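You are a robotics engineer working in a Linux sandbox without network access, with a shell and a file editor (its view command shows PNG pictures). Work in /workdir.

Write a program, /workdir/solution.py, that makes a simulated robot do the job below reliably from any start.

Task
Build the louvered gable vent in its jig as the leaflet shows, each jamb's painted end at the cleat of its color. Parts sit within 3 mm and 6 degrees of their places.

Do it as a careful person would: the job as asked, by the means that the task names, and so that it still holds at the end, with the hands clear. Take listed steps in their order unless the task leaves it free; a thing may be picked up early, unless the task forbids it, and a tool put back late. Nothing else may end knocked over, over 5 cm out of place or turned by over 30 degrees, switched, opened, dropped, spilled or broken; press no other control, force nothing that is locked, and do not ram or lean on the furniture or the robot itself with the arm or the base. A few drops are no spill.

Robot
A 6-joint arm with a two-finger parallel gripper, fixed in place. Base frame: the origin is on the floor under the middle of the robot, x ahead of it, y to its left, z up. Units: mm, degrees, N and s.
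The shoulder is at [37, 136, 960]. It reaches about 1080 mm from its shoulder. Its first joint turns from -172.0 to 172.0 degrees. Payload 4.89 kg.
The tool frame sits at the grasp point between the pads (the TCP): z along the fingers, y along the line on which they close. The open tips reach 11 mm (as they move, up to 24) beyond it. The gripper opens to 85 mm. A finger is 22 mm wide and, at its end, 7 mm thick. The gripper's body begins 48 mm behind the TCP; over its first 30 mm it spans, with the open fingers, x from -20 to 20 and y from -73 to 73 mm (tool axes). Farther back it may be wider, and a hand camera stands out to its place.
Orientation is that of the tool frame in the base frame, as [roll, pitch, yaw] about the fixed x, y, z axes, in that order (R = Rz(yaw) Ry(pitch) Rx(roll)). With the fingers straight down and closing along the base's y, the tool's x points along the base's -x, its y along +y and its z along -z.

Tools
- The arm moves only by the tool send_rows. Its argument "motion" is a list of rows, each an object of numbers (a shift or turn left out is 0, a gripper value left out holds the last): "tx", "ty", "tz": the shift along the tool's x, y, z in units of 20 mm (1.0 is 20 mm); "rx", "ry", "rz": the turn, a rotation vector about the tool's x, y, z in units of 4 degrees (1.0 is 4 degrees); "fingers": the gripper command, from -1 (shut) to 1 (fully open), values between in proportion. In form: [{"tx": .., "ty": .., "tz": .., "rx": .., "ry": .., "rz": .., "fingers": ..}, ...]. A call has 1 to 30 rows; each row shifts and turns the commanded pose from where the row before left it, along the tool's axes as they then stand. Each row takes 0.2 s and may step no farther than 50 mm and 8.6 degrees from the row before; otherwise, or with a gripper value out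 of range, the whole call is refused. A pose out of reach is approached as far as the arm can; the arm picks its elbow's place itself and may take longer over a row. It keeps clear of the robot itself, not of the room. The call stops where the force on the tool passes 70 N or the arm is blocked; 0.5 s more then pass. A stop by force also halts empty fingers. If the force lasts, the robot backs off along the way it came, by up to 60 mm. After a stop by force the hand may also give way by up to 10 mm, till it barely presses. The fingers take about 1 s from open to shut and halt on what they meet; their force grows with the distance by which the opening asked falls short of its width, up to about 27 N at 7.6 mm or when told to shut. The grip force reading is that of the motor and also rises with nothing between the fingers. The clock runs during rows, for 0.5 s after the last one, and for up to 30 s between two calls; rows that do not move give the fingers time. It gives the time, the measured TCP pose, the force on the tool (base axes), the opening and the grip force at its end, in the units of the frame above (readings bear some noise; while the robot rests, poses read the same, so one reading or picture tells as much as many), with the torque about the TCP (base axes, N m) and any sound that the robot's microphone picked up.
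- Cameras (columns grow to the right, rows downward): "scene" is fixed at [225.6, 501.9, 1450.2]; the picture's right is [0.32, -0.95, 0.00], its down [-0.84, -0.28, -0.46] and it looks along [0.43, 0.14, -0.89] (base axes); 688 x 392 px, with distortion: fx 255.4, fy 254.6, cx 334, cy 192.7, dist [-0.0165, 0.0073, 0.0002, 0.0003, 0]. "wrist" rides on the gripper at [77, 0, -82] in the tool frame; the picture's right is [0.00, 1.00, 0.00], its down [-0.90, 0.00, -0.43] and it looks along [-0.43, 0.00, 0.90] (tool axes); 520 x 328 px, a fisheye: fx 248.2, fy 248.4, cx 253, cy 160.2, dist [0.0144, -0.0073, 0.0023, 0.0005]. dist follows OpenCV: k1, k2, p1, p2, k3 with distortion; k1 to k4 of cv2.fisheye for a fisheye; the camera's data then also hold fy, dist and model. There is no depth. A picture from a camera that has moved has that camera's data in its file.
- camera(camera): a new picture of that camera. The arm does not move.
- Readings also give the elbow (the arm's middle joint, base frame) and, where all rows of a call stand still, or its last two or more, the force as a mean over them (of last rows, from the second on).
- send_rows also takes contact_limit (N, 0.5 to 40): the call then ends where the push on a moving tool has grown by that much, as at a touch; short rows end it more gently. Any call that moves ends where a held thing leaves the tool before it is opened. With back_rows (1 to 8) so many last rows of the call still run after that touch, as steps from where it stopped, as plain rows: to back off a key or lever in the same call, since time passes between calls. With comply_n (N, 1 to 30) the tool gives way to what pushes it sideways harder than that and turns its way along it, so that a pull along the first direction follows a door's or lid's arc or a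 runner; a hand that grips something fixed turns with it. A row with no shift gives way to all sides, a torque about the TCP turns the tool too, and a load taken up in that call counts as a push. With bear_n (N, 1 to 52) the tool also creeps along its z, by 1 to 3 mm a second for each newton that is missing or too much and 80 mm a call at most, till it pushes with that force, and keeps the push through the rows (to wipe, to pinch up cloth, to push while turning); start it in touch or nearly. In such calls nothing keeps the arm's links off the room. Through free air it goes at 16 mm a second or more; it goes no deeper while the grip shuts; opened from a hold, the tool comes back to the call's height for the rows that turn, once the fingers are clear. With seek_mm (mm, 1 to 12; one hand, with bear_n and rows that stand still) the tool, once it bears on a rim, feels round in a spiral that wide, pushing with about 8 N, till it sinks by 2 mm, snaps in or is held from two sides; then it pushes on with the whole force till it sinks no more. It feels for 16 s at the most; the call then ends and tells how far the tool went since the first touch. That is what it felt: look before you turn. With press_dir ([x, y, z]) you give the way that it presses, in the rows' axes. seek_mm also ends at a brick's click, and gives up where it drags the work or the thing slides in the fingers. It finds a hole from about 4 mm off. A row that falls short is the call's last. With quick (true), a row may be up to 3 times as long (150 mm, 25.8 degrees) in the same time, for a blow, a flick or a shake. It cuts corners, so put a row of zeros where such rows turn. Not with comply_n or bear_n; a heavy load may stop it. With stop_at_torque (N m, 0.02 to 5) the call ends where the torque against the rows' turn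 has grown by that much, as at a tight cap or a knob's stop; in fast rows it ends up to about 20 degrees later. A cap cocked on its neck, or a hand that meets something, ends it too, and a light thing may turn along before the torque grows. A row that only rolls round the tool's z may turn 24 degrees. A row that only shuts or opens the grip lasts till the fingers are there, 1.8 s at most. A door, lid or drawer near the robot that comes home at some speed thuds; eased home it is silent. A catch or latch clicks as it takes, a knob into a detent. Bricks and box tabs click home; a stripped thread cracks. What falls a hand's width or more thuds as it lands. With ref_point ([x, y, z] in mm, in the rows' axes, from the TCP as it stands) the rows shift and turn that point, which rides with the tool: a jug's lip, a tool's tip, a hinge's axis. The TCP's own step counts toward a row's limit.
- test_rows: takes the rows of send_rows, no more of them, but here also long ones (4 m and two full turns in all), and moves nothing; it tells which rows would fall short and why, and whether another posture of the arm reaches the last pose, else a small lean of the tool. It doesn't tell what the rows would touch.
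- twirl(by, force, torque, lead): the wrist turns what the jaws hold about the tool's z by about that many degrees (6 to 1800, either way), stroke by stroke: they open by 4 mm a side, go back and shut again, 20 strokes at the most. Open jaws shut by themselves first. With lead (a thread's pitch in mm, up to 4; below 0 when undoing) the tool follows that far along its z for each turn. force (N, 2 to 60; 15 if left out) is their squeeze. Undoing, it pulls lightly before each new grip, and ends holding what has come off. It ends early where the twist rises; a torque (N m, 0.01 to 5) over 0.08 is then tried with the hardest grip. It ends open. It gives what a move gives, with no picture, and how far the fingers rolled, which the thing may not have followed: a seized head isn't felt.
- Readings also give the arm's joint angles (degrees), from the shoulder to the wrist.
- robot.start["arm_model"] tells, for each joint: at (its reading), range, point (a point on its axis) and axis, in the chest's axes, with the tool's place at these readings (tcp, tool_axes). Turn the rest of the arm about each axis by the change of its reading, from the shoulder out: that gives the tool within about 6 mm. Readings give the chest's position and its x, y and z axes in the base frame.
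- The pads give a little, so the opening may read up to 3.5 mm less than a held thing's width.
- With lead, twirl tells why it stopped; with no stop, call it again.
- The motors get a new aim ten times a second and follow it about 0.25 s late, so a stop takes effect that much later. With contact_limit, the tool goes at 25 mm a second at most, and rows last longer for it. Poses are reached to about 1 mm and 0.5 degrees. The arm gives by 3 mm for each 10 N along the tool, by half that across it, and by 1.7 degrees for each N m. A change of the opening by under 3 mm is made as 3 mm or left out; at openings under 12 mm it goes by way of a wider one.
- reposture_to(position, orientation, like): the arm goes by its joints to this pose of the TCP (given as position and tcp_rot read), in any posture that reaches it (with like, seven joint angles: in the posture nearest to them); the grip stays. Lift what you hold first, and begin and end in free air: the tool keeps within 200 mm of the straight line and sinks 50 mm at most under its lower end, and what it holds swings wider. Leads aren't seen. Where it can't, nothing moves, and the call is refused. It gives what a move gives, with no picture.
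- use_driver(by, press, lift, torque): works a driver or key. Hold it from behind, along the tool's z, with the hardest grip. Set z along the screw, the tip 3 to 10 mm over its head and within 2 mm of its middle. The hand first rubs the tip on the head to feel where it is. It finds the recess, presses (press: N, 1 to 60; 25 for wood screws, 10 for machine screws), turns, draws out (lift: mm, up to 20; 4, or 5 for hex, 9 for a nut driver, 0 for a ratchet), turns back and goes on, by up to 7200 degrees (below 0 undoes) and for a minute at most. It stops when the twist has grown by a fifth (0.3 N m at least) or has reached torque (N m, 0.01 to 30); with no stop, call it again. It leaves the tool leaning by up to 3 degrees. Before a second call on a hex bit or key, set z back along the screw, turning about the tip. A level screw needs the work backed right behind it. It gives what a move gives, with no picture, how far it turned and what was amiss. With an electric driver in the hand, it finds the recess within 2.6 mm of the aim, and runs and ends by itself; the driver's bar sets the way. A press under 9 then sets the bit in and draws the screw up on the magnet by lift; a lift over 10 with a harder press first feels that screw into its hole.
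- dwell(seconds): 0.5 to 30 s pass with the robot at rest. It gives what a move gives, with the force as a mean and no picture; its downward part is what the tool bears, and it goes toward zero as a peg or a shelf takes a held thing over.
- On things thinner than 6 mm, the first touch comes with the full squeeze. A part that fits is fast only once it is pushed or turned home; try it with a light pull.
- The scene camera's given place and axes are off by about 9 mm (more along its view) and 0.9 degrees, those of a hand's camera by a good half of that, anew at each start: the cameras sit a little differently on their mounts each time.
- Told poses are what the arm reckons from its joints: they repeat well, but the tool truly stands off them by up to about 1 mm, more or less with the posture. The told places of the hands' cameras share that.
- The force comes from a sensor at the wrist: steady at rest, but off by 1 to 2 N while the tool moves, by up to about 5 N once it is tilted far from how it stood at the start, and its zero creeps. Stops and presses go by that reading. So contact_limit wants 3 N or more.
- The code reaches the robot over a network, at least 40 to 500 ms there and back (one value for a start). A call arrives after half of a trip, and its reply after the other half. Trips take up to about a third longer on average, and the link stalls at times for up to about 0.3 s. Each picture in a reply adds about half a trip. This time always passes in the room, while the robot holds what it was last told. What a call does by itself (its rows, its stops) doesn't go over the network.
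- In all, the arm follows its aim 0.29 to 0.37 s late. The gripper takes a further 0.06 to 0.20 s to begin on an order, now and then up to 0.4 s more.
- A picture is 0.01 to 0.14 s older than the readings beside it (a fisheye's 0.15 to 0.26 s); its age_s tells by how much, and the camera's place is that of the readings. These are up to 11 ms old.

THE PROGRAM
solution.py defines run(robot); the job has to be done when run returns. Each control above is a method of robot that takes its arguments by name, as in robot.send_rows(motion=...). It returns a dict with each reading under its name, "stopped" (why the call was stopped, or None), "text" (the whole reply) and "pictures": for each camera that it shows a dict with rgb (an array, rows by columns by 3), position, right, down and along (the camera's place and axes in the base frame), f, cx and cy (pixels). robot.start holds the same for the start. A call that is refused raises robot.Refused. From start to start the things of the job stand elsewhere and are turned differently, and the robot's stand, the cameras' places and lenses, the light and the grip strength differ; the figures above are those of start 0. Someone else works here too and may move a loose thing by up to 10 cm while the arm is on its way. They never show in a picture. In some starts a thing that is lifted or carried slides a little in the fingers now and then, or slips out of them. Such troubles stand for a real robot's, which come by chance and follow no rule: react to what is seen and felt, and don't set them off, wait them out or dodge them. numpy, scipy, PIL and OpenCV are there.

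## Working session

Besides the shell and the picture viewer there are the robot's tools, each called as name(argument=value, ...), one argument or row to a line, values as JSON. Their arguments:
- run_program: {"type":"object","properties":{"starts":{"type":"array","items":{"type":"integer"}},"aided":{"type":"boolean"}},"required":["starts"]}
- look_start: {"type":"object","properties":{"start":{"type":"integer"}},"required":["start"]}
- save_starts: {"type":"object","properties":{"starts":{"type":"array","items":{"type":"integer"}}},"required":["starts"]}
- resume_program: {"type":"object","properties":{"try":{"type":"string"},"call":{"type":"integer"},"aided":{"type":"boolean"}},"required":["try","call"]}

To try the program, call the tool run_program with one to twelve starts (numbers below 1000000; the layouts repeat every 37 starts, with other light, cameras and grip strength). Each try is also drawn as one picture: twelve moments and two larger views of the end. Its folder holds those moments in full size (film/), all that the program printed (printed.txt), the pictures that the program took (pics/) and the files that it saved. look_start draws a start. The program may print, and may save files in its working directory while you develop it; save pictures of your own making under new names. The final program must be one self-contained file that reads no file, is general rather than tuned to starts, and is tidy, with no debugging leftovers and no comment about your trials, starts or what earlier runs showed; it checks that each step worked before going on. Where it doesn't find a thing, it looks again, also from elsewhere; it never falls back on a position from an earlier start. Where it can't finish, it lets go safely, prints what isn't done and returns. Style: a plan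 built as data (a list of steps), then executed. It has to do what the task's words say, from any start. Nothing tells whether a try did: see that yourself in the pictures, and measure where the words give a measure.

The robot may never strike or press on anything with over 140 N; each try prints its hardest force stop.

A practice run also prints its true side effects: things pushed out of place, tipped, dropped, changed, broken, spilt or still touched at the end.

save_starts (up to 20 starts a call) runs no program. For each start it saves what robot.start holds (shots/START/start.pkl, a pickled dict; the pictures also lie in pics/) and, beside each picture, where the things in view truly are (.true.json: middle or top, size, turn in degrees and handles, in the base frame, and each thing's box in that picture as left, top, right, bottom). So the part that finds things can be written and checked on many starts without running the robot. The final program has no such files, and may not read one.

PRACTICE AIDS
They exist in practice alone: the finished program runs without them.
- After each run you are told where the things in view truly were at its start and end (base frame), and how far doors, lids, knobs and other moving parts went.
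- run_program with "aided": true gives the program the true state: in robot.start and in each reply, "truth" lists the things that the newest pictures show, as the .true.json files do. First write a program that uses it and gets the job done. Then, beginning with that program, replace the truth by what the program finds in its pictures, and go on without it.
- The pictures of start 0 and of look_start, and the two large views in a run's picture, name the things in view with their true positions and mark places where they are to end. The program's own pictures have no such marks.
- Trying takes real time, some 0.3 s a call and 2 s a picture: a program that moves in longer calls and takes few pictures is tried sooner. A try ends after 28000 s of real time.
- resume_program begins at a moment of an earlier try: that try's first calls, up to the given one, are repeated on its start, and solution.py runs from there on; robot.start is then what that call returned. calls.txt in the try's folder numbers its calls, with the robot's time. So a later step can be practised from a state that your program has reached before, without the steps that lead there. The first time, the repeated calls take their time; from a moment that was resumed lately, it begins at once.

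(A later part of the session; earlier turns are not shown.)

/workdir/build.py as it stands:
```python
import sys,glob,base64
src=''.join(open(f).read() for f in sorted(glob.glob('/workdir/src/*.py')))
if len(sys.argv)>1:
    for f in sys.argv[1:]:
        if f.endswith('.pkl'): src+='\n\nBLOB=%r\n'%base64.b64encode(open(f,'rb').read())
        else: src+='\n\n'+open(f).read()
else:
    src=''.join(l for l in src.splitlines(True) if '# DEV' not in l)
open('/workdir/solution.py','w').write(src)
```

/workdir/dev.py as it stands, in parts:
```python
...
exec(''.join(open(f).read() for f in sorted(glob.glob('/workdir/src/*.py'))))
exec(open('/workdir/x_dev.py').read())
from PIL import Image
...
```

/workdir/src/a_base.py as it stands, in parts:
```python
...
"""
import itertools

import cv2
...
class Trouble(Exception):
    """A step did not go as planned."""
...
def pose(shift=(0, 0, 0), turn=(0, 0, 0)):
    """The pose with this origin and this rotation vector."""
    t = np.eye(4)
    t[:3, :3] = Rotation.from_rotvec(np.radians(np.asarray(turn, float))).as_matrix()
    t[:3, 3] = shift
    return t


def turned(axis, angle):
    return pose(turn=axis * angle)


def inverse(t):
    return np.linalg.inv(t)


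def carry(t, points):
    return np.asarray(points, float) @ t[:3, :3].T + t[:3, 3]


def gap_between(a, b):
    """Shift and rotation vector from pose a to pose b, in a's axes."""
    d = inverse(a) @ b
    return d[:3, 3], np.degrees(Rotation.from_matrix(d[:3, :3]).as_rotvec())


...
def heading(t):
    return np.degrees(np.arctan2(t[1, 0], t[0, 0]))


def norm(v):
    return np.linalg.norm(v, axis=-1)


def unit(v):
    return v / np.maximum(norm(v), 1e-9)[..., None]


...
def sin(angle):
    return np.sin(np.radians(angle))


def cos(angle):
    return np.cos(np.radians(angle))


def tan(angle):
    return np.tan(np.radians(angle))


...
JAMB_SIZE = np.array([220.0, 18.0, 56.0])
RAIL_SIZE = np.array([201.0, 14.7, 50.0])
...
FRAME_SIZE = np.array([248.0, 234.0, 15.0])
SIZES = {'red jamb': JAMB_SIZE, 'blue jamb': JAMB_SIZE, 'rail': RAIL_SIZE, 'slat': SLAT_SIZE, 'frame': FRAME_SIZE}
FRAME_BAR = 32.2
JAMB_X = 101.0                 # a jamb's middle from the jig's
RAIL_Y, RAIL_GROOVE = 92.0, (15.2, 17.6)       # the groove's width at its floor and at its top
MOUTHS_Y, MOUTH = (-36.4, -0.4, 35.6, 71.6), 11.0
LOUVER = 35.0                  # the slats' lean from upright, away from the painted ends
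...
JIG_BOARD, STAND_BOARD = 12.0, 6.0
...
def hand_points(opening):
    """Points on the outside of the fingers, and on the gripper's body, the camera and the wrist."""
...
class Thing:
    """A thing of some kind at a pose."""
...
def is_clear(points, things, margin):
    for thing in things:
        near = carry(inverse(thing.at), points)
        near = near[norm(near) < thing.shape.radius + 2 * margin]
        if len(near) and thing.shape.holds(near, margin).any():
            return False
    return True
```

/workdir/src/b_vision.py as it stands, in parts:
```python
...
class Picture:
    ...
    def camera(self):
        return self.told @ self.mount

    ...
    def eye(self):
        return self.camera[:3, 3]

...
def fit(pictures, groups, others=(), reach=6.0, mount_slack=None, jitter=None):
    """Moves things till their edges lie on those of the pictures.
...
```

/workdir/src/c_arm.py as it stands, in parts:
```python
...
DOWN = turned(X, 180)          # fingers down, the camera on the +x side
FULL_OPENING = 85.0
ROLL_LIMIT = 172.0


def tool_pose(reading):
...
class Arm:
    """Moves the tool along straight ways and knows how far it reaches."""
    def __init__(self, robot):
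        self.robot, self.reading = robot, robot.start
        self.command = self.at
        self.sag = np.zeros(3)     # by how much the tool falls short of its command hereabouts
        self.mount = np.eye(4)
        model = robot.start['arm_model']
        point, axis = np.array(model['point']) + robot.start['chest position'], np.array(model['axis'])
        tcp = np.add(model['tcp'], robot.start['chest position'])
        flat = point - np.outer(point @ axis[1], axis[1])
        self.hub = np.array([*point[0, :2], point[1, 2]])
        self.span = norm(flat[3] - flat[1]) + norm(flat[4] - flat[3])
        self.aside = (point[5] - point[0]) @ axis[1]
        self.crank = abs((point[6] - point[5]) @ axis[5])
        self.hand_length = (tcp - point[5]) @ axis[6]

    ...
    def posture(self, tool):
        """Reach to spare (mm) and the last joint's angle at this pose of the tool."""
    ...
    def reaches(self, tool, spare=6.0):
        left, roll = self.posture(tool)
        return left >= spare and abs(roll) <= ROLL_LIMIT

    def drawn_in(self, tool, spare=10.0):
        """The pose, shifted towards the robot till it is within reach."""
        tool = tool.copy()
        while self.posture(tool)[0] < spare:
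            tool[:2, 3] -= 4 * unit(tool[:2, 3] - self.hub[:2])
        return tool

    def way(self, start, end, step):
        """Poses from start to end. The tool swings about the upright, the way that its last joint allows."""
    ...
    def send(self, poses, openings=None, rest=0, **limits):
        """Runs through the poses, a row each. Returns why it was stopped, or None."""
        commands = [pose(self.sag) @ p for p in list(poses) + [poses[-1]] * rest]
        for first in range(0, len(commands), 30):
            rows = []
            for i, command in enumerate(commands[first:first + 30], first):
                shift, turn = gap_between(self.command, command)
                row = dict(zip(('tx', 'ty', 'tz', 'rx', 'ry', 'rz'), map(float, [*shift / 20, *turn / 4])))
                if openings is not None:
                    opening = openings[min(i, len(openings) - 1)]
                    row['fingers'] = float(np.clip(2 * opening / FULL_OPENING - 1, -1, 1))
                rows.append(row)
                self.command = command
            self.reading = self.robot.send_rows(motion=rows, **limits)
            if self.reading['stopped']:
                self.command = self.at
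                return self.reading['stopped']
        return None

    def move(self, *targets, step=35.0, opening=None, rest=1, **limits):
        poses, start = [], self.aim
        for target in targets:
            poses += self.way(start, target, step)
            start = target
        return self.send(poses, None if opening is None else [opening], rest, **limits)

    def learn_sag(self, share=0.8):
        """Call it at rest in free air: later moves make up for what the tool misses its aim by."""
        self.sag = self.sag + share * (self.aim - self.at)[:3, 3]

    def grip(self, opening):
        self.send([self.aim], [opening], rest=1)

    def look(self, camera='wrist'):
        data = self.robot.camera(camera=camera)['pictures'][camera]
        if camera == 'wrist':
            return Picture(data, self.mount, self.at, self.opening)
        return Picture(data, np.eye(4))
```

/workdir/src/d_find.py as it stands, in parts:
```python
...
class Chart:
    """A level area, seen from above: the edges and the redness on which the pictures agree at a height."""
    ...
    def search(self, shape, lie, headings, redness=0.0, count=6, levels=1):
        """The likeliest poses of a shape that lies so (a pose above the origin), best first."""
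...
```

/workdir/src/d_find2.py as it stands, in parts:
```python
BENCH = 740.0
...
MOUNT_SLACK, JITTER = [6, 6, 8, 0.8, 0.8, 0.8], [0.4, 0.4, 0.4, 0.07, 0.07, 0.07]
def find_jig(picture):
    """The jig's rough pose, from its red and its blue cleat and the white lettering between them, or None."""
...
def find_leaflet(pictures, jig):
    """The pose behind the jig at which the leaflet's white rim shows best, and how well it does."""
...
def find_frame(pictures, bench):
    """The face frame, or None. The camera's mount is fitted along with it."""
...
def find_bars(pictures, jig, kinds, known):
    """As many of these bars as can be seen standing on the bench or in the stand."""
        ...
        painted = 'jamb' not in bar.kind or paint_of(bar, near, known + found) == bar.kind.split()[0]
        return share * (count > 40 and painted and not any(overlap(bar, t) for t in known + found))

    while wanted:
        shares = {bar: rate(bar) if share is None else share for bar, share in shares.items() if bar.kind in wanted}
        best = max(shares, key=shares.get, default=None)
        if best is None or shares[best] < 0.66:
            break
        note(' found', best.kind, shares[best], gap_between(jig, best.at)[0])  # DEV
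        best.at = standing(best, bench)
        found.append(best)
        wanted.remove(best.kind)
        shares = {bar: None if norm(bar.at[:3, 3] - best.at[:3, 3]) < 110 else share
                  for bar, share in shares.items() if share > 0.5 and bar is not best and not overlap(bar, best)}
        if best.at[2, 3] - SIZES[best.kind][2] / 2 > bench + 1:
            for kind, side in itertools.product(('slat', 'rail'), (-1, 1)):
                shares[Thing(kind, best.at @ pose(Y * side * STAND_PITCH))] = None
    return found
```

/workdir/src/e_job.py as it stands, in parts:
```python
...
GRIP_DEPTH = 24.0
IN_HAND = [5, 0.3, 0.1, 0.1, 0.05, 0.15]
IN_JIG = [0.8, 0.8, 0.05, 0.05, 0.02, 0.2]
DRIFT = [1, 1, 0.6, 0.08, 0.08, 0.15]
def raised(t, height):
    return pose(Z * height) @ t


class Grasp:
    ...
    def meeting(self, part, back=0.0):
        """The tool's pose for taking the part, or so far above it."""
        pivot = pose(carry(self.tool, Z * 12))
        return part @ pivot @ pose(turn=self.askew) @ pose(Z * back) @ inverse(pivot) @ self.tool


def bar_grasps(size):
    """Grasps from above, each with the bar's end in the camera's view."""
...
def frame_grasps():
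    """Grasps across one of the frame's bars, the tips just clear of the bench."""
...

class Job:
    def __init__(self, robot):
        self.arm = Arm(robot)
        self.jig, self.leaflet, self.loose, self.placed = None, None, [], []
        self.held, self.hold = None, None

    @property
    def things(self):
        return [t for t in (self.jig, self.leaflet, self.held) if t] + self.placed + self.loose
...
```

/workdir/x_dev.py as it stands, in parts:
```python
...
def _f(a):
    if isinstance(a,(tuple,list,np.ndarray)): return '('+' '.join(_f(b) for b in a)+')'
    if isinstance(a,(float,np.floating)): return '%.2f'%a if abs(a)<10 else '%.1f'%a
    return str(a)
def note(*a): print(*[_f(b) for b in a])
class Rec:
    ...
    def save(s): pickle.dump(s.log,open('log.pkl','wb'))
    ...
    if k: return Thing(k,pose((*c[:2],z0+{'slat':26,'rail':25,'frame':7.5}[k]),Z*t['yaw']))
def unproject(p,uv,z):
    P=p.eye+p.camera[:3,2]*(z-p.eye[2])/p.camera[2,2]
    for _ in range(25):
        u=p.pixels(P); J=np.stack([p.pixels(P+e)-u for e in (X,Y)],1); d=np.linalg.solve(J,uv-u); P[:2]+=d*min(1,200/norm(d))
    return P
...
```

```bash
cd /workdir && cp -r src src_old && python - <<'E'
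s=open('src/d_find2.py').read()
s=s.replace("        note(' found', best.kind, shares[best], gap_between(jig, best.at)[0])  # DEV\n","")
open('src/d_find2.py','w').write(s)
s=open('src/c_arm.py').read()
s=s.replace('''        self.sag = self.sag + share * (self.aim - self.at)[:3, 3]
''','''        self.sag = self.sag + share * (self.aim - self.at)[:3, 3]
        turn = gap_between(self.aim, self.at)[1]
        self.command = self.command @ pose(turn=turn * (np.abs(turn) > 0.7))
''')
s=s.replace('''        """Runs through the poses, a row each. Returns why it was stopped, or None."""''','''        """Runs through the poses, a row each. With a contact_limit it returns whether it was stopped."""''')
s=s.replace('''                self.command = self.at
                return self.reading['stopped']
        return None
''','''                self.command = pose(self.sag) @ self.at
                note('   stop', self.reading['stopped'], self.reading['force'], self.opening)  # DEV
                if 'contact_limit' not in limits:
                    raise Trouble(f"the arm was stopped ({self.reading['stopped']})")
                return True
        return False
''')
open('src/c_arm.py','w').write(s)
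s=open('src/e_job.py').read()
s=s[:s.index('class Job:')]
s+='''# Where the wrist camera looks from, in the jig's axes: x, y, the way it faces and the tool's tilt.
NEAR_VIEWS = [(420, -40, 180, 10), (320, -170, 90, 0), (250, -120, 0, 10), (0, -140, 90, 0), (130, -60, 180, 10),
              (-230, 0, 180, 10), (-330, -110, 90, 0), (-130, -80, 0, 10), (-420, 0, 0, 10)]
FAR_VIEWS = [(-110, 110, 0, 10), (130, 130, 0, 10), (370, 150, 180, 10)]


class Job:
    def __init__(self, robot):
        self.arm = Arm(robot)
        self.jig, self.leaflet, self.loose, self.placed = None, None, [], []
        self.held, self.hold = None, None

    @property
    def things(self):
        return [t for t in (self.jig, self.leaflet, self.held) if t] + self.placed + self.loose

    @property
    def bench(self):
        return self.jig.at[2, 3] - JIG_BOARD

    # ------------------------------------------------------------ getting about

    def travel(self, target, opening=None):
        """Goes up, across and down to the target, bending the way towards the robot where it has to."""
        arm = self.arm
        outline = np.vstack(hand_points(FULL_OPENING))
        level = self.jig.at[2, 3] + 115
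        if self.held:
            outline = np.vstack([outline, carry(self.hold, self.held.shape.pieces[:, 0])])
            level -= 25
        ends = [raised(t, max(0, level - carry(t, outline)[:, 2].min())) for t in (arm.aim, target)]
        poses = [ends[0]] + arm.way(*ends, 30)
        bends = np.array([norm((self.backed_off(t, outline, 4) - t)[:3, 3]) for t in poses])
        steps = np.arange(len(poses))
        bends = (bends - 12 * np.abs(steps - steps[:, None])).max(1)
        poses = [arm.inward(t, bend) for t, bend in zip(poses, bends)]
        poses = arm.way(arm.aim, poses[0], 30) + poses[1:] + arm.way(poses[-1], target, 20)
        arm.send(poses, None if opening is None else [opening], rest=2)

    def backed_off(self, tool, outline, spare):
        """The pose, shifted towards the robot till it is within reach and clear of the leaflet."""
        for _ in range(100):
            if self.arm.posture(tool)[0] > spare and (not self.leaflet or is_clear(carry(tool, outline), [self.leaflet], 12)):
                break
            tool = self.arm.inward(tool, 4)
        return tool

    def look_from(self, views, height=290):
        pictures = []
        for x, y, facing, tilt in views:
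            tool = self.jig.at @ pose((x, y, height), Z * (facing + 180)) @ DOWN @ turned(Y, tilt) @ pose(-CAMERA_IN_TOOL)
            self.travel(self.backed_off(tool, np.vstack(hand_points(FULL_OPENING)), 20), FULL_OPENING)
            pictures.append(self.arm.look())
        return pictures

    # ------------------------------------------------------------ finding

    def spot_jig(self):
        """The jig's rough pose: from the scene camera, else from a sweep of the wrist camera."""
        arm = self.arm
        found = find_jig(arm.look('scene'))
        start = heading(pose(turn=Z * np.degrees(np.arctan2(*(arm.at[:3, 3] - arm.hub)[1::-1]))))
        for swing in (0, 25, 50, 75, -25, -50):
            if found is not None:
                return found
            arm.move(pose((*arm.hub[:2], BENCH + 330), Z * (start + swing)) @ pose(X * 560, Z * 180) @ DOWN, rest=2)
            found = find_jig(arm.look())
            found = find_jig(arm.look('scene')) if found is None else found
        raise Trouble('the jig was not found')

    def get_bearings(self, kinds):
        self.jig = Thing('jig', self.spot_jig())
        pictures = self.look_from(NEAR_VIEWS)
        frame = find_frame(pictures, BENCH)
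        if frame is None:
            raise Trouble('the frame was not found')
        score, self.jig.at = Chart(pictures, self.jig.at, (190, 190)).search(
            self.jig.shape, pose(Z * (BENCH + JIG_BOARD)), range(-8, 9), count=1, levels=4)[0]
        lscore, at = find_leaflet(pictures, self.jig.at)
        self.leaflet = Thing('leaflet', at)
        pictures += self.look_from(FAR_VIEWS)
        self.loose = [frame] + find_bars(pictures, self.jig.at, [k for k in kinds if k != 'frame'], [self.jig, frame])
        groups = [([self.jig] + self.loose, [2, 2, 1, 0.05, 0.05, 0.5])] + [([t], [2, 2, 0.05, 0.05, 0.02, 1]) for t in self.loose]
        found = fit(pictures, groups, (), 4, MOUNT_SLACK, JITTER)
        note('bearings', score, lscore, [v[0] for v in found.values()], gap_between(np.eye(4), self.arm.mount), self.jig.at[:3, 3], carry(at, (0, 96, 132))[:2])  # DEV

    def survey(self, kinds):
        pictures = self.look_from(NEAR_VIEWS + FAR_VIEWS)
        known = [self.jig] + self.placed
        frame = find_frame(pictures, self.bench)
        self.loose = [frame] if frame else []
        self.loose += find_bars(pictures, self.jig.at, [k for k in kinds if k != 'frame'], known + self.loose)
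        note('survey', [t.kind for t in self.loose])  # DEV

    # ------------------------------------------------------------ taking

    def has_room(self, tool, opening, taken):
        """Whether the hand touches nothing at this pose; the fingers may be round the thing taken."""
        fingers, body = (carry(tool, points) for points in hand_points(opening))
        hand = np.vstack([fingers, body])
        return (hand[:, 2].min() > self.bench + 1 and is_clear(hand, [self.leaflet], 8)
                and is_clear(body, [taken], 4) and is_clear(hand, [t for t in self.things if t is not taken], 1.2))

    def choose(self, thing, seat):
        """The best grasp that serves both on the bench and at the seat, and the way round that the part goes in."""
        arm = self.arm
        for grasp in frame_grasps() if thing.kind == 'frame' else bar_grasps(SIZES[thing.kind]):
            tool = grasp.meeting(thing.at)
            if not (arm.reaches(tool) and arm.reaches(grasp.meeting(thing.at, 35), 3)):
                continue
            flips = [np.eye(4)] if 'jamb' in thing.kind else [np.eye(4), turned(Z, 180)]
            flips = [f for f in flips if arm.reaches(seat @ f @ grasp.tool)
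                     and self.has_room(seat @ f @ grasp.tool, grasp.width + 12, thing)]
            if flips and self.has_room(tool, grasp.opening, thing):
                roll = arm.posture(tool)[1]
                return grasp, min(flips, key=lambda f: abs(arm.posture(seat @ f @ grasp.tool)[1] - roll))
        raise Trouble(f'the {thing.kind} cannot be reached')

    def pick(self, kind, seat):
        arm = self.arm
        thing = min((t for t in self.loose if t.kind == kind), key=lambda t: norm(t.at[:3, 3] - arm.hub), default=None)
        if thing is None:
            raise Trouble(f'no {kind} was found')
        grasp, flip = self.choose(thing, seat)
        self.travel(arm.drawn_in(grasp.meeting(thing.at, 60 if kind != 'frame' else 110), 4), FULL_OPENING)
        was = thing.at
        share, count = fit([arm.look()], [([thing], ON_BENCH_NEAR)], self.things)[thing]
        note('pick', kind, grasp.cost, share, count, gap_between(was, thing.at)[0], call())  # DEV
        if share < 0.62:
            raise Trouble(f'the {kind} is no longer where it was')
        arm.learn_sag()
        arm.move(grasp.meeting(thing.at, 35), opening=grasp.opening, rest=3)
        arm.learn_sag()
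        if arm.move(grasp.meeting(thing.at), step=5, contact_limit=6):
            raise Trouble(f'the fingers met something on their way to the {kind}')
        arm.grip(0)
        miss = gap_between(grasp.meeting(thing.at), arm.at)
        if abs(arm.opening - grasp.width) > 1.5:
            raise Trouble(f'the fingers did not close on the {kind}')
        self.loose.remove(thing)
        self.held, self.hold = thing, inverse(grasp.tool @ pose(miss[0] * (1, 0, 1), miss[1] * Y))
        arm.look()  # DEV
        arm.move(grasp.meeting(thing.at, 30), step=6)
        return flip

    def tool_for(self, part):
        return part @ inverse(self.hold)

    def check(self):
        arm = self.arm
        if abs(arm.opening - (FRAME_BAR if self.held.kind == 'frame' else SIZES[self.held.kind][1])) > 1.5:
            raise Trouble(f'the {self.held.kind} has left the fingers')
        self.held.at = arm.at @ self.hold
        was, jig = self.held.at, self.jig.at
        groups = [([self.held], IN_HAND if self.held.kind != 'frame' else [3, 3, 1, 1, 1, 0.5]), ([self.jig] + self.placed, DRIFT)]
        found = fit([arm.look()], groups + [([t], IN_JIG) for t in self.placed], self.things, reach=8)
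        self.hold = inverse(arm.at) @ self.held.at
        note(' check', found[self.held], gap_between(was, self.held.at), 'jig', found[self.jig][0], gap_between(jig, self.jig.at)[0], true_gap(self.held), call())  # DEV

    def bring(self, part, tolerance=0.6):
        """Brings the held part to a pose in free air, as exactly as the arm can."""
        arm = self.arm
        ends = np.outer([-0.5, 0.5], X * SIZES[self.held.kind])
        for attempt in range(6):
            arm.learn_sag(0.7)
            if attempt:
                arm.move(raised(self.tool_for(part), 5) @ turned(Z, (-1) ** attempt), rest=0)
            arm.move(self.tool_for(part), step=3)
            miss = carry(inverse(part) @ arm.at @ self.hold, ends) - ends
            if np.abs(miss * (0.7, 1, 0.7)).max() < tolerance:
                break

    def feel(self, tag, part):  # DEV
        ends = np.outer([-0.5, 0.5], X * SIZES[self.held.kind])  # DEV
        R = self.jig.at[:3, :3].T  # DEV
        miss, force = carry(inverse(part) @ self.arm.at @ self.hold, ends) - ends, R @ self.arm.reading['force']  # DEV
        if np.abs(miss).max() > 1.3 or norm(force) > 2.5: note(' ', tag, miss, force, R @ self.arm.reading['ft_torque'])  # DEV

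    # ------------------------------------------------------------ placing

    def stow(self, at):
        arm, thing = self.arm, self.held
        thing.at = at
        self.held = None
        self.placed.append(thing)
        arm.move(raised(arm.aim, 45), step=10, rest=0)
        arm.move(arm.drawn_in(raised(arm.aim, 25)), opening=FULL_OPENING, rest=4)
        f = fit([arm.look()], [([self.jig] + self.placed, DRIFT)] + [([t], IN_JIG) for t in self.placed], self.things)
        note(' placed', f[thing], gap_between(self.jig.at, thing.at), true_gap(thing), call())  # DEV

    def put_jamb(self, step):
        arm = self.arm
        seat = pose((step.at, 0, JAMB_SIZE[2] / 2), Z * 90)
        self.pick(step.kind, self.jig.at @ seat)
        self.travel(self.tool_for(raised(self.jig.at @ seat, 30)))
        self.check()
        self.bring(raised(self.jig.at @ seat, 20))
        arm.move(self.tool_for(raised(self.jig.at @ seat, -1.5)), step=3, contact_limit=12)
        self.feel('down', self.jig.at @ seat)  # DEV
        arm.grip(JAMB_SIZE[1] + 16)
        self.stow(self.jig.at @ seat)

    def slot(self, y):
        """The pose midway between the jambs' tops, this far along them."""
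        red, blue = (carry(t.at, (y, 0, JAMB_SIZE[2] / 2)) for t in self.placed[:2])
        return pose((red + blue) / 2, Z * np.degrees(np.arctan2(*(blue - red)[1::-1])))

    def enter(self, y, flip, depth, roll):
        """Sets the held bar upright into both grooves, one end after the other."""
        arm = self.arm
        height = SIZES[self.held.kind][2]

        def bar(x, z, roll=0.0):
            return self.slot(y) @ pose((x, 0, z), Y * roll) @ pose(Z * height / 2) @ flip

        self.travel(self.tool_for(bar(0, 16)))
        self.check()
        side = np.sign((arm.at[:3, 0] @ self.jig.at[:3, 0]))
        roll = side * roll
        self.bring(bar(-side * 2.5, 4 + 100 * sin(abs(roll)), roll))
        for tag, p in (('low', bar(-side * 2.5, 0, roll)), ('out', bar(side * 2, 0, roll)), ('level', bar(side * 2, -depth)), ('mid', bar(0, -depth))):
            arm.move(self.tool_for(p), step=2)
            self.feel(tag, p)  # DEV

    def put_rail(self, step):
        arm = self.arm
        flip = self.pick(step.kind, self.slot(step.at) @ pose(Z * -25))
        self.enter(step.at, flip, 4, 2.0)
        p = self.slot(step.at) @ pose(Z * -26) @ flip
        arm.move(self.tool_for(p), step=4, contact_limit=10)
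        self.feel('down', p)  # DEV
        arm.grip(RAIL_SIZE[1] + 12)
        self.stow(self.slot(step.at) @ pose(Z * -25))

    def put_slat(self, step):
        arm = self.arm
        flip = self.pick(step.kind, self.slot(step.at) @ pose(Z * 26))
        self.enter(step.at - 0.1, flip, 2.5, 1.6)
        edge = self.slot(step.at) @ pose(-Y * MOUTH / 2)

        def slat(lean):
            return edge @ turned(X, -lean) @ pose((0, 4.4, 26 - 4.3)) @ flip

        lean = max([0] + [a for a in range(2, 23, 2) if arm.reaches(self.tool_for(slat(a + 4)))
                          and self.has_room(self.tool_for(slat(a + 4)), 30, self.held)])
        arm.send([self.tool_for(slat(a)) for a in np.linspace(0, lean, 2 + lean // 3)], rest=1)
        self.feel('lean %d' % lean, slat(lean))  # DEV
        start = arm.aim
        arm.grip(13)
        push = 24 * tan(22 - lean)
        away = edge[:3, :3] @ (0, cos(lean), -sin(lean))
        openings = np.linspace(13, 30, 5)
        arm.send([pose(away * (share * push + (gap - 13) / 2 + 2.5 * share)) @ start for share, gap in zip(np.linspace(0, 1, 5), openings)], openings, rest=3)
        self.stow(self.slot(step.at) @ turned(X, -LOUVER) @ pose(Z * -32.2))

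    def put_frame(self, step):
        arm = self.arm
        flip = self.pick(step.kind, self.slot(0) @ pose(Z * FRAME_SIZE[2] / 2))

        def frame(z):
            return self.slot(0) @ pose(Z * (z + FRAME_SIZE[2] / 2)) @ flip

        self.travel(self.tool_for(frame(25)))
        self.check()
        self.bring(frame(16))
        for z in (9, 6, 3, 0):
            stop = arm.move(self.tool_for(frame(z)), step=2, contact_limit=8)
            self.feel(z, frame(z))  # DEV
            if stop:
                break
        arm.grip(arm.opening + 14)
        self.stow(frame(0))


# ---------------------------------------------------------------- the plan

Step = collections.namedtuple('Step', 'name kind put at')

PLAN = [
    Step('red tipped jamb, at the red cleat', 'red jamb', Job.put_jamb, -JAMB_X),
    Step('blue tipped jamb, at the blue cleat', 'blue jamb', Job.put_jamb, JAMB_X),
    Step('rail at the painted ends', 'rail', Job.put_rail, -RAIL_Y),
    Step('rail at the bare ends', 'rail', Job.put_rail, RAIL_Y),
    Step('first slat from the painted ends', 'slat', Job.put_slat, MOUTHS_Y[0]),
    Step('second slat', 'slat', Job.put_slat, MOUTHS_Y[1]),
    Step('third slat', 'slat', Job.put_slat, MOUTHS_Y[2]),
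    Step('fourth slat', 'slat', Job.put_slat, MOUTHS_Y[3]),
    Step('face frame, on the dowels', 'frame', Job.put_frame, 0.0),
]
'''
s=s.replace("IN_HAND = [","ON_BENCH_NEAR = [5, 5, 0.1, 0.3, 0.05, 3]\nIN_HAND = [")
open('src/e_job.py','w').write(s)
s=open('src/c_arm.py').read()
s=s.replace('''    def drawn_in(self, tool, spare=10.0):
        """The pose, shifted towards the robot till it is within reach."""
        tool = tool.copy()
        while self.posture(tool)[0] < spare:
            tool[:2, 3] -= 4 * unit(tool[:2, 3] - self.hub[:2])
        return tool
''','''    def inward(self, tool, distance):
        return pose(distance * unit((self.hub - tool[:3, 3]) * (1, 1, 0))) @ tool

    def drawn_in(self, tool, spare=10.0):
        """The pose, shifted towards the robot till it is within reach."""
        while self.posture(tool)[0] < spare:
            tool = self.inward(tool, 4)
        return tool
''').replace("ROLL_LIMIT = 172.0\n","ROLL_LIMIT = 172.0\nCAMERA_IN_TOOL = np.array([78.0, 0.0, -82.0])\n")
open('src/c_arm.py','w').write(s)
s=open('src/a_base.py').read()
open('src/a_base.py','w').write(s.replace("import itertools\n","import collections\nimport itertools\n"))
s=open('x_dev.py').read()
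s=s[:s.index('def unproject')]+'''REC=None
def call(): return '#%d'%(len(REC.log)-1) if REC else ''
def true_gap(thing):
    tr=[o['truth'] for _,_,o in REC.log if o.get('truth')] if REC else []
    if not tr: return ''
    tr=tr[-1]; tr=tr['things'] if isinstance(tr,dict) else tr
    t=min(tr,key=lambda t:norm(np.array(t['centre'])-thing.at[:3,3]))
    c=np.array(t['centre'])-thing.at[:3,3]-Z*5*('jamb' in t['name'])
    return 'TRUE '+_f(thing.at[:3,:3].T@c)+' tilt %s'%t.get('tilt')
def snap(job,name):
    d={k:v for k,v in job.__dict__.items() if k!='arm'}; enc=lambda v:('T',v.kind,v.at) if isinstance(v,Thing) else [enc(x) for x in v] if isinstance(v,list) else v
    d={k:enc(v) for k,v in d.items() if k not in('reference',)}; d['arm']={k:v for k,v in job.arm.__dict__.items() if k not in('robot','reading')}
    pickle.dump(d,open('snap_%s.pkl'%name,'wb'))
def restore(robot,blob):
    d=pickle.loads(base64.b64decode(blob)); dec=lambda v:Thing(*v[1:]) if isinstance(v,tuple) and v[:1]==('T',) else [dec(x) for x in v] if isinstance(v,list) else v
    job=Job.__new__(Job); arm=job.arm=Arm.__new__(Arm); arm.__dict__.update(d.pop('arm')); arm.robot=robot
    job.__dict__.update({k:dec(v) for k,v in d.items()})
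    arm.reading=robot.dwell(seconds=.5)
    return job
'''
open('x_dev.py','w').write(s)
E
cat > x_t.py <<'E'
def run(robot):
    global REC
    robot=REC=Rec(robot); job=Job(robot); arm=job.arm; done=0
    try:
        job.get_bearings([s.kind for s in PLAN])
        for i,step in enumerate(PLAN):
            for attempt in range(3):
                snap(job,str(len(robot.log)-1))
                try:
                    step.put(job,step); done+=1; break
                except Trouble as t:
                    note('TROUBLE',str(t),call(),arm.opening); arm.look(); arm.look('scene')
                    if job.held and arm.opening>5: raise
                    job.held=None; arm.grip(arm.opening+12); arm.move(arm.drawn_in(raised(arm.aim,60)))
                    job.survey([s.kind for s in PLAN[i:]])
            else: break
    except Trouble as t: print('GAVE UP',t)
    finally:
        robot.save(); print('\n'*30+'done',done)
E
python build.py x_dev.py x_t.py && python -c "import solution"
```

```text
(no output)
```

run_program(
  starts=[86,87],
  aided=true,
)

```text
start 86: the program ran to its end; ended at 444 s after 232 calls; force stops 0; side effects: none; picture: runs/018_start86/film.png
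truly, at the start (base frame, mm): red tipped jamb middle [291.0, 700.0, 773.0], turned -45.0 degrees; blue tipped jamb middle [520.0, 477.0, 773.0], turned -44.0 degrees; louver slat middle [559.0, 259.0, 772.0], turned -46.0 degrees; louver slat middle [592.0, 291.0, 772.0], turned -46.0 degrees; louver slat middle [625.0, 323.0, 772.0], turned -46.0 degrees; louver slat middle [658.0, 355.0, 772.0], turned -46.0 degrees; thick frame rail middle [735.0, 518.0, 765.0], turned -34.0 degrees; thick frame rail middle [724.0, 419.0, 771.0], turned -46.0 degrees; face frame middle [185.0, 830.0, 747.0], turned -47.0 degrees; slat stand middle [642.0, 339.0, 751.0], turned -46.0 degrees
truly, at the end (base frame, mm): red tipped jamb middle [342.0, 662.0, 785.0], turned -43.0 degrees; blue tipped jamb middle [492.0, 526.0, 785.0], turned -42.0 degrees; louver slat middle [380.0, 554.0, 781.0], turned -42.0 degrees; louver slat middle [405.0, 581.0, 781.0], turned -42.0 degrees; louver slat middle [429.0, 607.0, 781.0], turned -42.0 degrees; louver slat middle [453.0, 634.0, 781.0], turned -42.0 degrees; thick frame rail middle [479.0, 662.0, 783.0], turned -42.0 degrees; thick frame rail middle [355.0, 527.0, 783.0], turned -42.0 degrees; face frame middle [417.0, 595.0, 815.0], turned -42.0 degrees; leaflet middle [666.0, 849.0, 873.0], turned -36.0 degrees
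0 #54
   stop stopped in row 9: the force on the tool changed by as much as was asked; the commanded pose now lies on the row's line, as far along as the tool got (-0.70 -0.60 0.30) 17.9
  down ((-1.29 -0.06 3.13) (-1.30 1.19 3.36)) (-0.11 -0.91 0.30) (0.04 -0.00 0.01)
 placed (0.88 60.6) ((101.3 -0.03 28.0) (0.00 0.00 89.9)) TRUE (0.10 -0.45 -0.60) tilt 0 #70
pick rail 0.20 0.78 36.0 (-0.56 -0.10 -0.03) #72
 check (0.49 15.8) ((0.89 -0.17 0.02) (0.01 -0.00 -0.21)) jig 0.65 (0.06 0.21 -0.13) TRUE (0.20 -0.30 -0.15) tilt 0 #79
  down ((0.19 -0.38 0.15) (0.19 -0.34 0.45)) (0.23 -1.14 2.50) (0.06 0.08 0.01)
 placed (0.91 36.1) ((0.62 -92.2 31.0) (-0.12 -0.07 0.02)) TRUE (-0.46 -0.21 -1.00) tilt 0 #89
pick rail 0.20 0.86 36.1 (-0.07 -1.23 -0.01) #92
 check (0.83 17.9) ((1.65 -0.19 0.03) (0.01 -0.01 -0.08)) jig 0.84 (0.59 -1.14 -0.71) TRUE (-1.71 0.12 -0.27) tilt 1 #99
 placed (0.91 36.1) ((0.94 92.2 31.0) (-0.00 0.02 0.29)) TRUE (-0.64 0.32 -0.45) tilt 0 #109
pick slat 0.20 0.83 34.4 (0.05 -0.42 -0.01) #112
 check (0.58 16.9) ((1.36 -0.22 -0.01) (0.01 0.00 0.06)) jig 0.67 (-0.87 0.53 0.16) TRUE (-0.38 -0.17 0.75) tilt 0 #119
 placed (0.80 45.6) ((0.48 -54.6 29.6) (-35.1 -0.10 0.07)) TRUE (0.26 0.11 -1.63) tilt 36 #136
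pick slat 0.20 0.97 34.3 (-0.28 -0.31 -0.01) #138
 check (0.92 16.9) ((1.23 -0.31 0.00) (0.02 0.00 -0.21)) jig 0.45 (-0.19 0.06 -0.04) TRUE (-0.26 0.74 0.35) tilt 0 #145
 placed (0.78 46.6) ((0.79 -18.7 29.5) (-35.0 -0.13 0.20)) TRUE (1.19 0.03 -1.47) tilt 36 #160
pick slat 0.20 0.81 34.4 (-0.38 -0.38 -0.01) #162
 check (0.87 14.8) ((0.95 -0.22 0.01) (0.01 -0.00 -0.19)) jig 0.67 (0.17 0.21 0.18) TRUE (-0.62 0.06 0.08) tilt 1 #169
  lean 22 ((-0.10 -0.12 -0.58) (-0.11 -0.05 -1.31)) (0.43 -1.51 0.20) (-0.02 -0.14 -0.09)
 placed (0.73 47.5) ((0.74 17.3 29.5) (-34.9 -0.09 0.20)) TRUE (0.38 -0.29 -1.05) tilt 36 #184
pick slat 0.20 0.91 34.4 (-0.15 -0.68 -0.00) #186
 check (0.85 16.9) ((1.10 -0.35 0.01) (0.02 -0.00 -0.23)) jig 0.51 (-0.29 -0.32 -0.11) TRUE (-0.80 0.38 0.43) tilt 0 #193
 placed (0.73 47.6) ((0.98 53.6 29.3) (-34.7 0.00 0.21)) TRUE (-0.33 -0.20 -0.77) tilt 36 #204
pick frame 0 0.97 134.3 (0.24 0.32 0.08) #206
 check (0.69 51.4) ((0.20 0.39 0.59) (-0.24 0.15 -0.11)) jig 0.00 (-0.28 -0.56 0.12) TRUE (-0.84 0.29 -1.28) tilt 0 #213
  6 ((0.15 -0.15 3.12) (0.14 0.14 1.17)) (-0.07 -1.84 -0.01) (0.13 -0.22 -0.28)
 placed (0.91 109.5) ((0.41 0.56 63.6) (-0.27 0.35 -179.4)) TRUE (-0.27 0.12 -1.49) tilt 0 #232






























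done 9

start 87: the program ran to its end; ended at 453 s after 225 calls; force stops 0; side effects: none; picture: runs/018_start87/film.png
truly, at the start (base frame, mm): red tipped jamb middle [326.0, 668.0, 773.0], turned -42.0 degrees; blue tipped jamb middle [519.0, 382.0, 773.0], turned 151.0 degrees; louver slat middle [574.0, 212.0, 772.0], turned -48.0 degrees; louver slat middle [608.0, 243.0, 772.0], turned -48.0 degrees; louver slat middle [643.0, 274.0, 772.0], turned -48.0 degrees; louver slat middle [677.0, 305.0, 772.0], turned -48.0 degrees; thick frame rail middle [711.0, 335.0, 771.0], turned -48.0 degrees; thick frame rail middle [745.0, 366.0, 771.0], turned -48.0 degrees; face frame middle [193.0, 761.0, 747.0], turned 58.0 degrees; slat stand middle [660.0, 289.0, 751.0], turned -48.0 degrees; red test cap middle [849.0, 7.0, 752.0], turned -130.0 degrees
truly, at the end (base frame, mm): red tipped jamb middle [355.0, 593.0, 785.0], turned -40.0 degrees; blue tipped jamb middle [510.0, 463.0, 785.0], turned -40.0 degrees; louver slat middle [397.0, 486.0, 781.0], turned -40.0 degrees; louver slat middle [420.0, 514.0, 781.0], turned -40.0 degrees; louver slat middle [444.0, 541.0, 781.0], turned -40.0 degrees; louver slat middle [467.0, 568.0, 781.0], turned -40.0 degrees; thick frame rail middle [373.0, 457.0, 783.0], turned -40.0 degrees; thick frame rail middle [491.0, 598.0, 783.0], turned -40.0 degrees; face frame middle [433.0, 528.0, 815.0], turned -40.0 degrees; slat stand middle [660.0, 289.0, 751.0], turned -48.0 degrees; leaflet middle [533.0, 835.0, 873.0], turned -38.0 degrees
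RUE (-0.20 0.23 0.14) tilt 0 #68
pick rail 0.20 0.84 36.0 (-0.53 -0.43 -0.01) #70
 check (0.88 16.7) ((0.99 -0.41 0.02) (0.02 -0.00 -0.07)) jig 0.74 (-0.11 0.85 0.24) TRUE (0.21 0.42 0.03) tilt 0 #77
 placed (0.92 36.1) ((-0.50 -93.2 31.0) (0.08 0.09 0.16)) TRUE (-0.65 0.43 -0.69) tilt 0 #91
pick rail 0.20 0.87 36.0 (0.59 -0.22 0.00) #93
 check (0.88 16.7) ((-0.36 -0.23 0.01) (0.01 -0.00 0.04)) jig 0.60 (-0.36 0.28 -0.08) TRUE (-0.30 0.57 0.18) tilt 0 #100
 placed (0.95 36.1) ((0.54 91.4 31.0) (0.11 0.19 0.07)) TRUE (0.28 0.10 -0.80) tilt 0 #112
pick slat 0.20 0.82 34.4 (0.04 -0.13 -0.01) #114
 check (0.81 17.7) ((1.15 -0.07 -0.00) (0.00 -0.00 -0.09)) jig 0.65 (-0.15 0.07 -0.29) TRUE (-1.41 0.14 -0.42) tilt 0 #121
  out ((-0.26 -0.87 -1.43) (-0.27 0.43 0.07)) (0.89 0.49 -0.10) (-0.06 0.08 0.02)
 placed (0.77 46.4) ((0.12 -54.7 29.6) (-35.1 0.14 0.02)) TRUE (0.81 0.66 -1.34) tilt 36 #142
pick slat 0.20 0.87 34.4 (-0.33 0.09 -0.01) #144
 check (0.57 15.7) ((0.74 0.26 -0.00) (-0.01 -0.00 -0.08)) jig 0.63 (0.17 -0.06 0.06) TRUE (0.63 -0.29 -4.24) tilt 3 #151
  level ((-0.25 1.40 3.38) (-0.27 -0.01 1.02)) (-0.97 -1.77 4.80) (-0.10 -0.37 -0.22)
  mid ((-0.30 1.34 3.18) (-0.32 0.29 0.82)) (-1.69 -1.85 4.61) (-0.20 -0.37 -0.21)
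 placed (0.85 46.4) ((0.10 -18.7 29.5) (-34.9 0.16 0.12)) TRUE (0.44 0.74 -1.45) tilt 36 #164
pick slat 0.20 0.92 34.4 (-0.07 -0.22 -0.01) #166
 check (0.69 15.7) ((1.39 -0.05 0.01) (0.00 -0.00 -0.08)) jig 0.74 (-0.28 0.12 -0.23) TRUE (-0.48 0.62 0.01) tilt 0 #173
 placed (0.66 46.4) ((0.38 17.4 29.3) (-34.7 0.20 0.24)) TRUE (1.20 0.15 -0.56) tilt 36 #188
pick slat 0.20 0.87 35.2 (-0.32 0.23 -0.01) #190
 check (0.69 17.7) ((1.54 0.03 0.00) (-0.00 -0.00 0.06)) jig 0.69 (-0.14 -0.38 0.12) TRUE (-0.23 -0.03 -0.01) tilt 0 #197
 placed (0.49 48.2) ((1.05 53.8 29.3) (-34.5 0.24 0.37)) TRUE (0.77 -0.40 -1.12) tilt 36 #208
pick frame 0 0.98 131.3 (0.11 -0.06 0.10) #210
 check (0.85 64.1) ((0.37 -0.11 0.93) (0.11 0.05 -0.11)) jig 0.33 (0.04 0.34 0.24) TRUE (-0.91 0.26 -0.30) tilt 0 #217
  6 ((-0.08 -0.67 2.73) (-0.09 0.25 2.93)) (0.43 -2.07 5.08) (-0.06 -0.19 -0.02)
   stop stopped in row 3: the force on the tool changed by as much as was asked; the commanded pose now lies on the row's line, as far along as the tool got (-0.30 -0.90 0.20) 32.0
  3 ((0.45 -1.00 5.23) (0.45 -0.08 5.43)) (0.35 -0.88 0.19) (0.06 -0.18 0.01)
 placed (0.93 112.3) ((1.81 -0.50 63.5) (0.54 0.43 0.31)) TRUE (-0.53 0.02 -1.00) tilt 0 #225






























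done 9
```

```bash
cd /workdir && python - <<'E'
s=open('x_dev.py').read()
s=s.replace("def note(*a): print(*[_f(b) for b in a])","NOTES=None\ndef note(*a): print(*[_f(b) for b in a],file=NOTES,flush=True)")
open('x_dev.py','w').write(s)
s=open('x_t.py').read()
s=s.replace("global REC\n","global REC,NOTES\n    NOTES=open('notes.txt','w')\n").replace("'\\n'*30+","").replace("note('TROUBLE'","print(str(t)[:60],call()); note('TROUBLE'")
open('x_t.py','w').write(s)
E
python build.py x_dev.py x_t.py && python -c "import solution"
```

```text
(no output)
```

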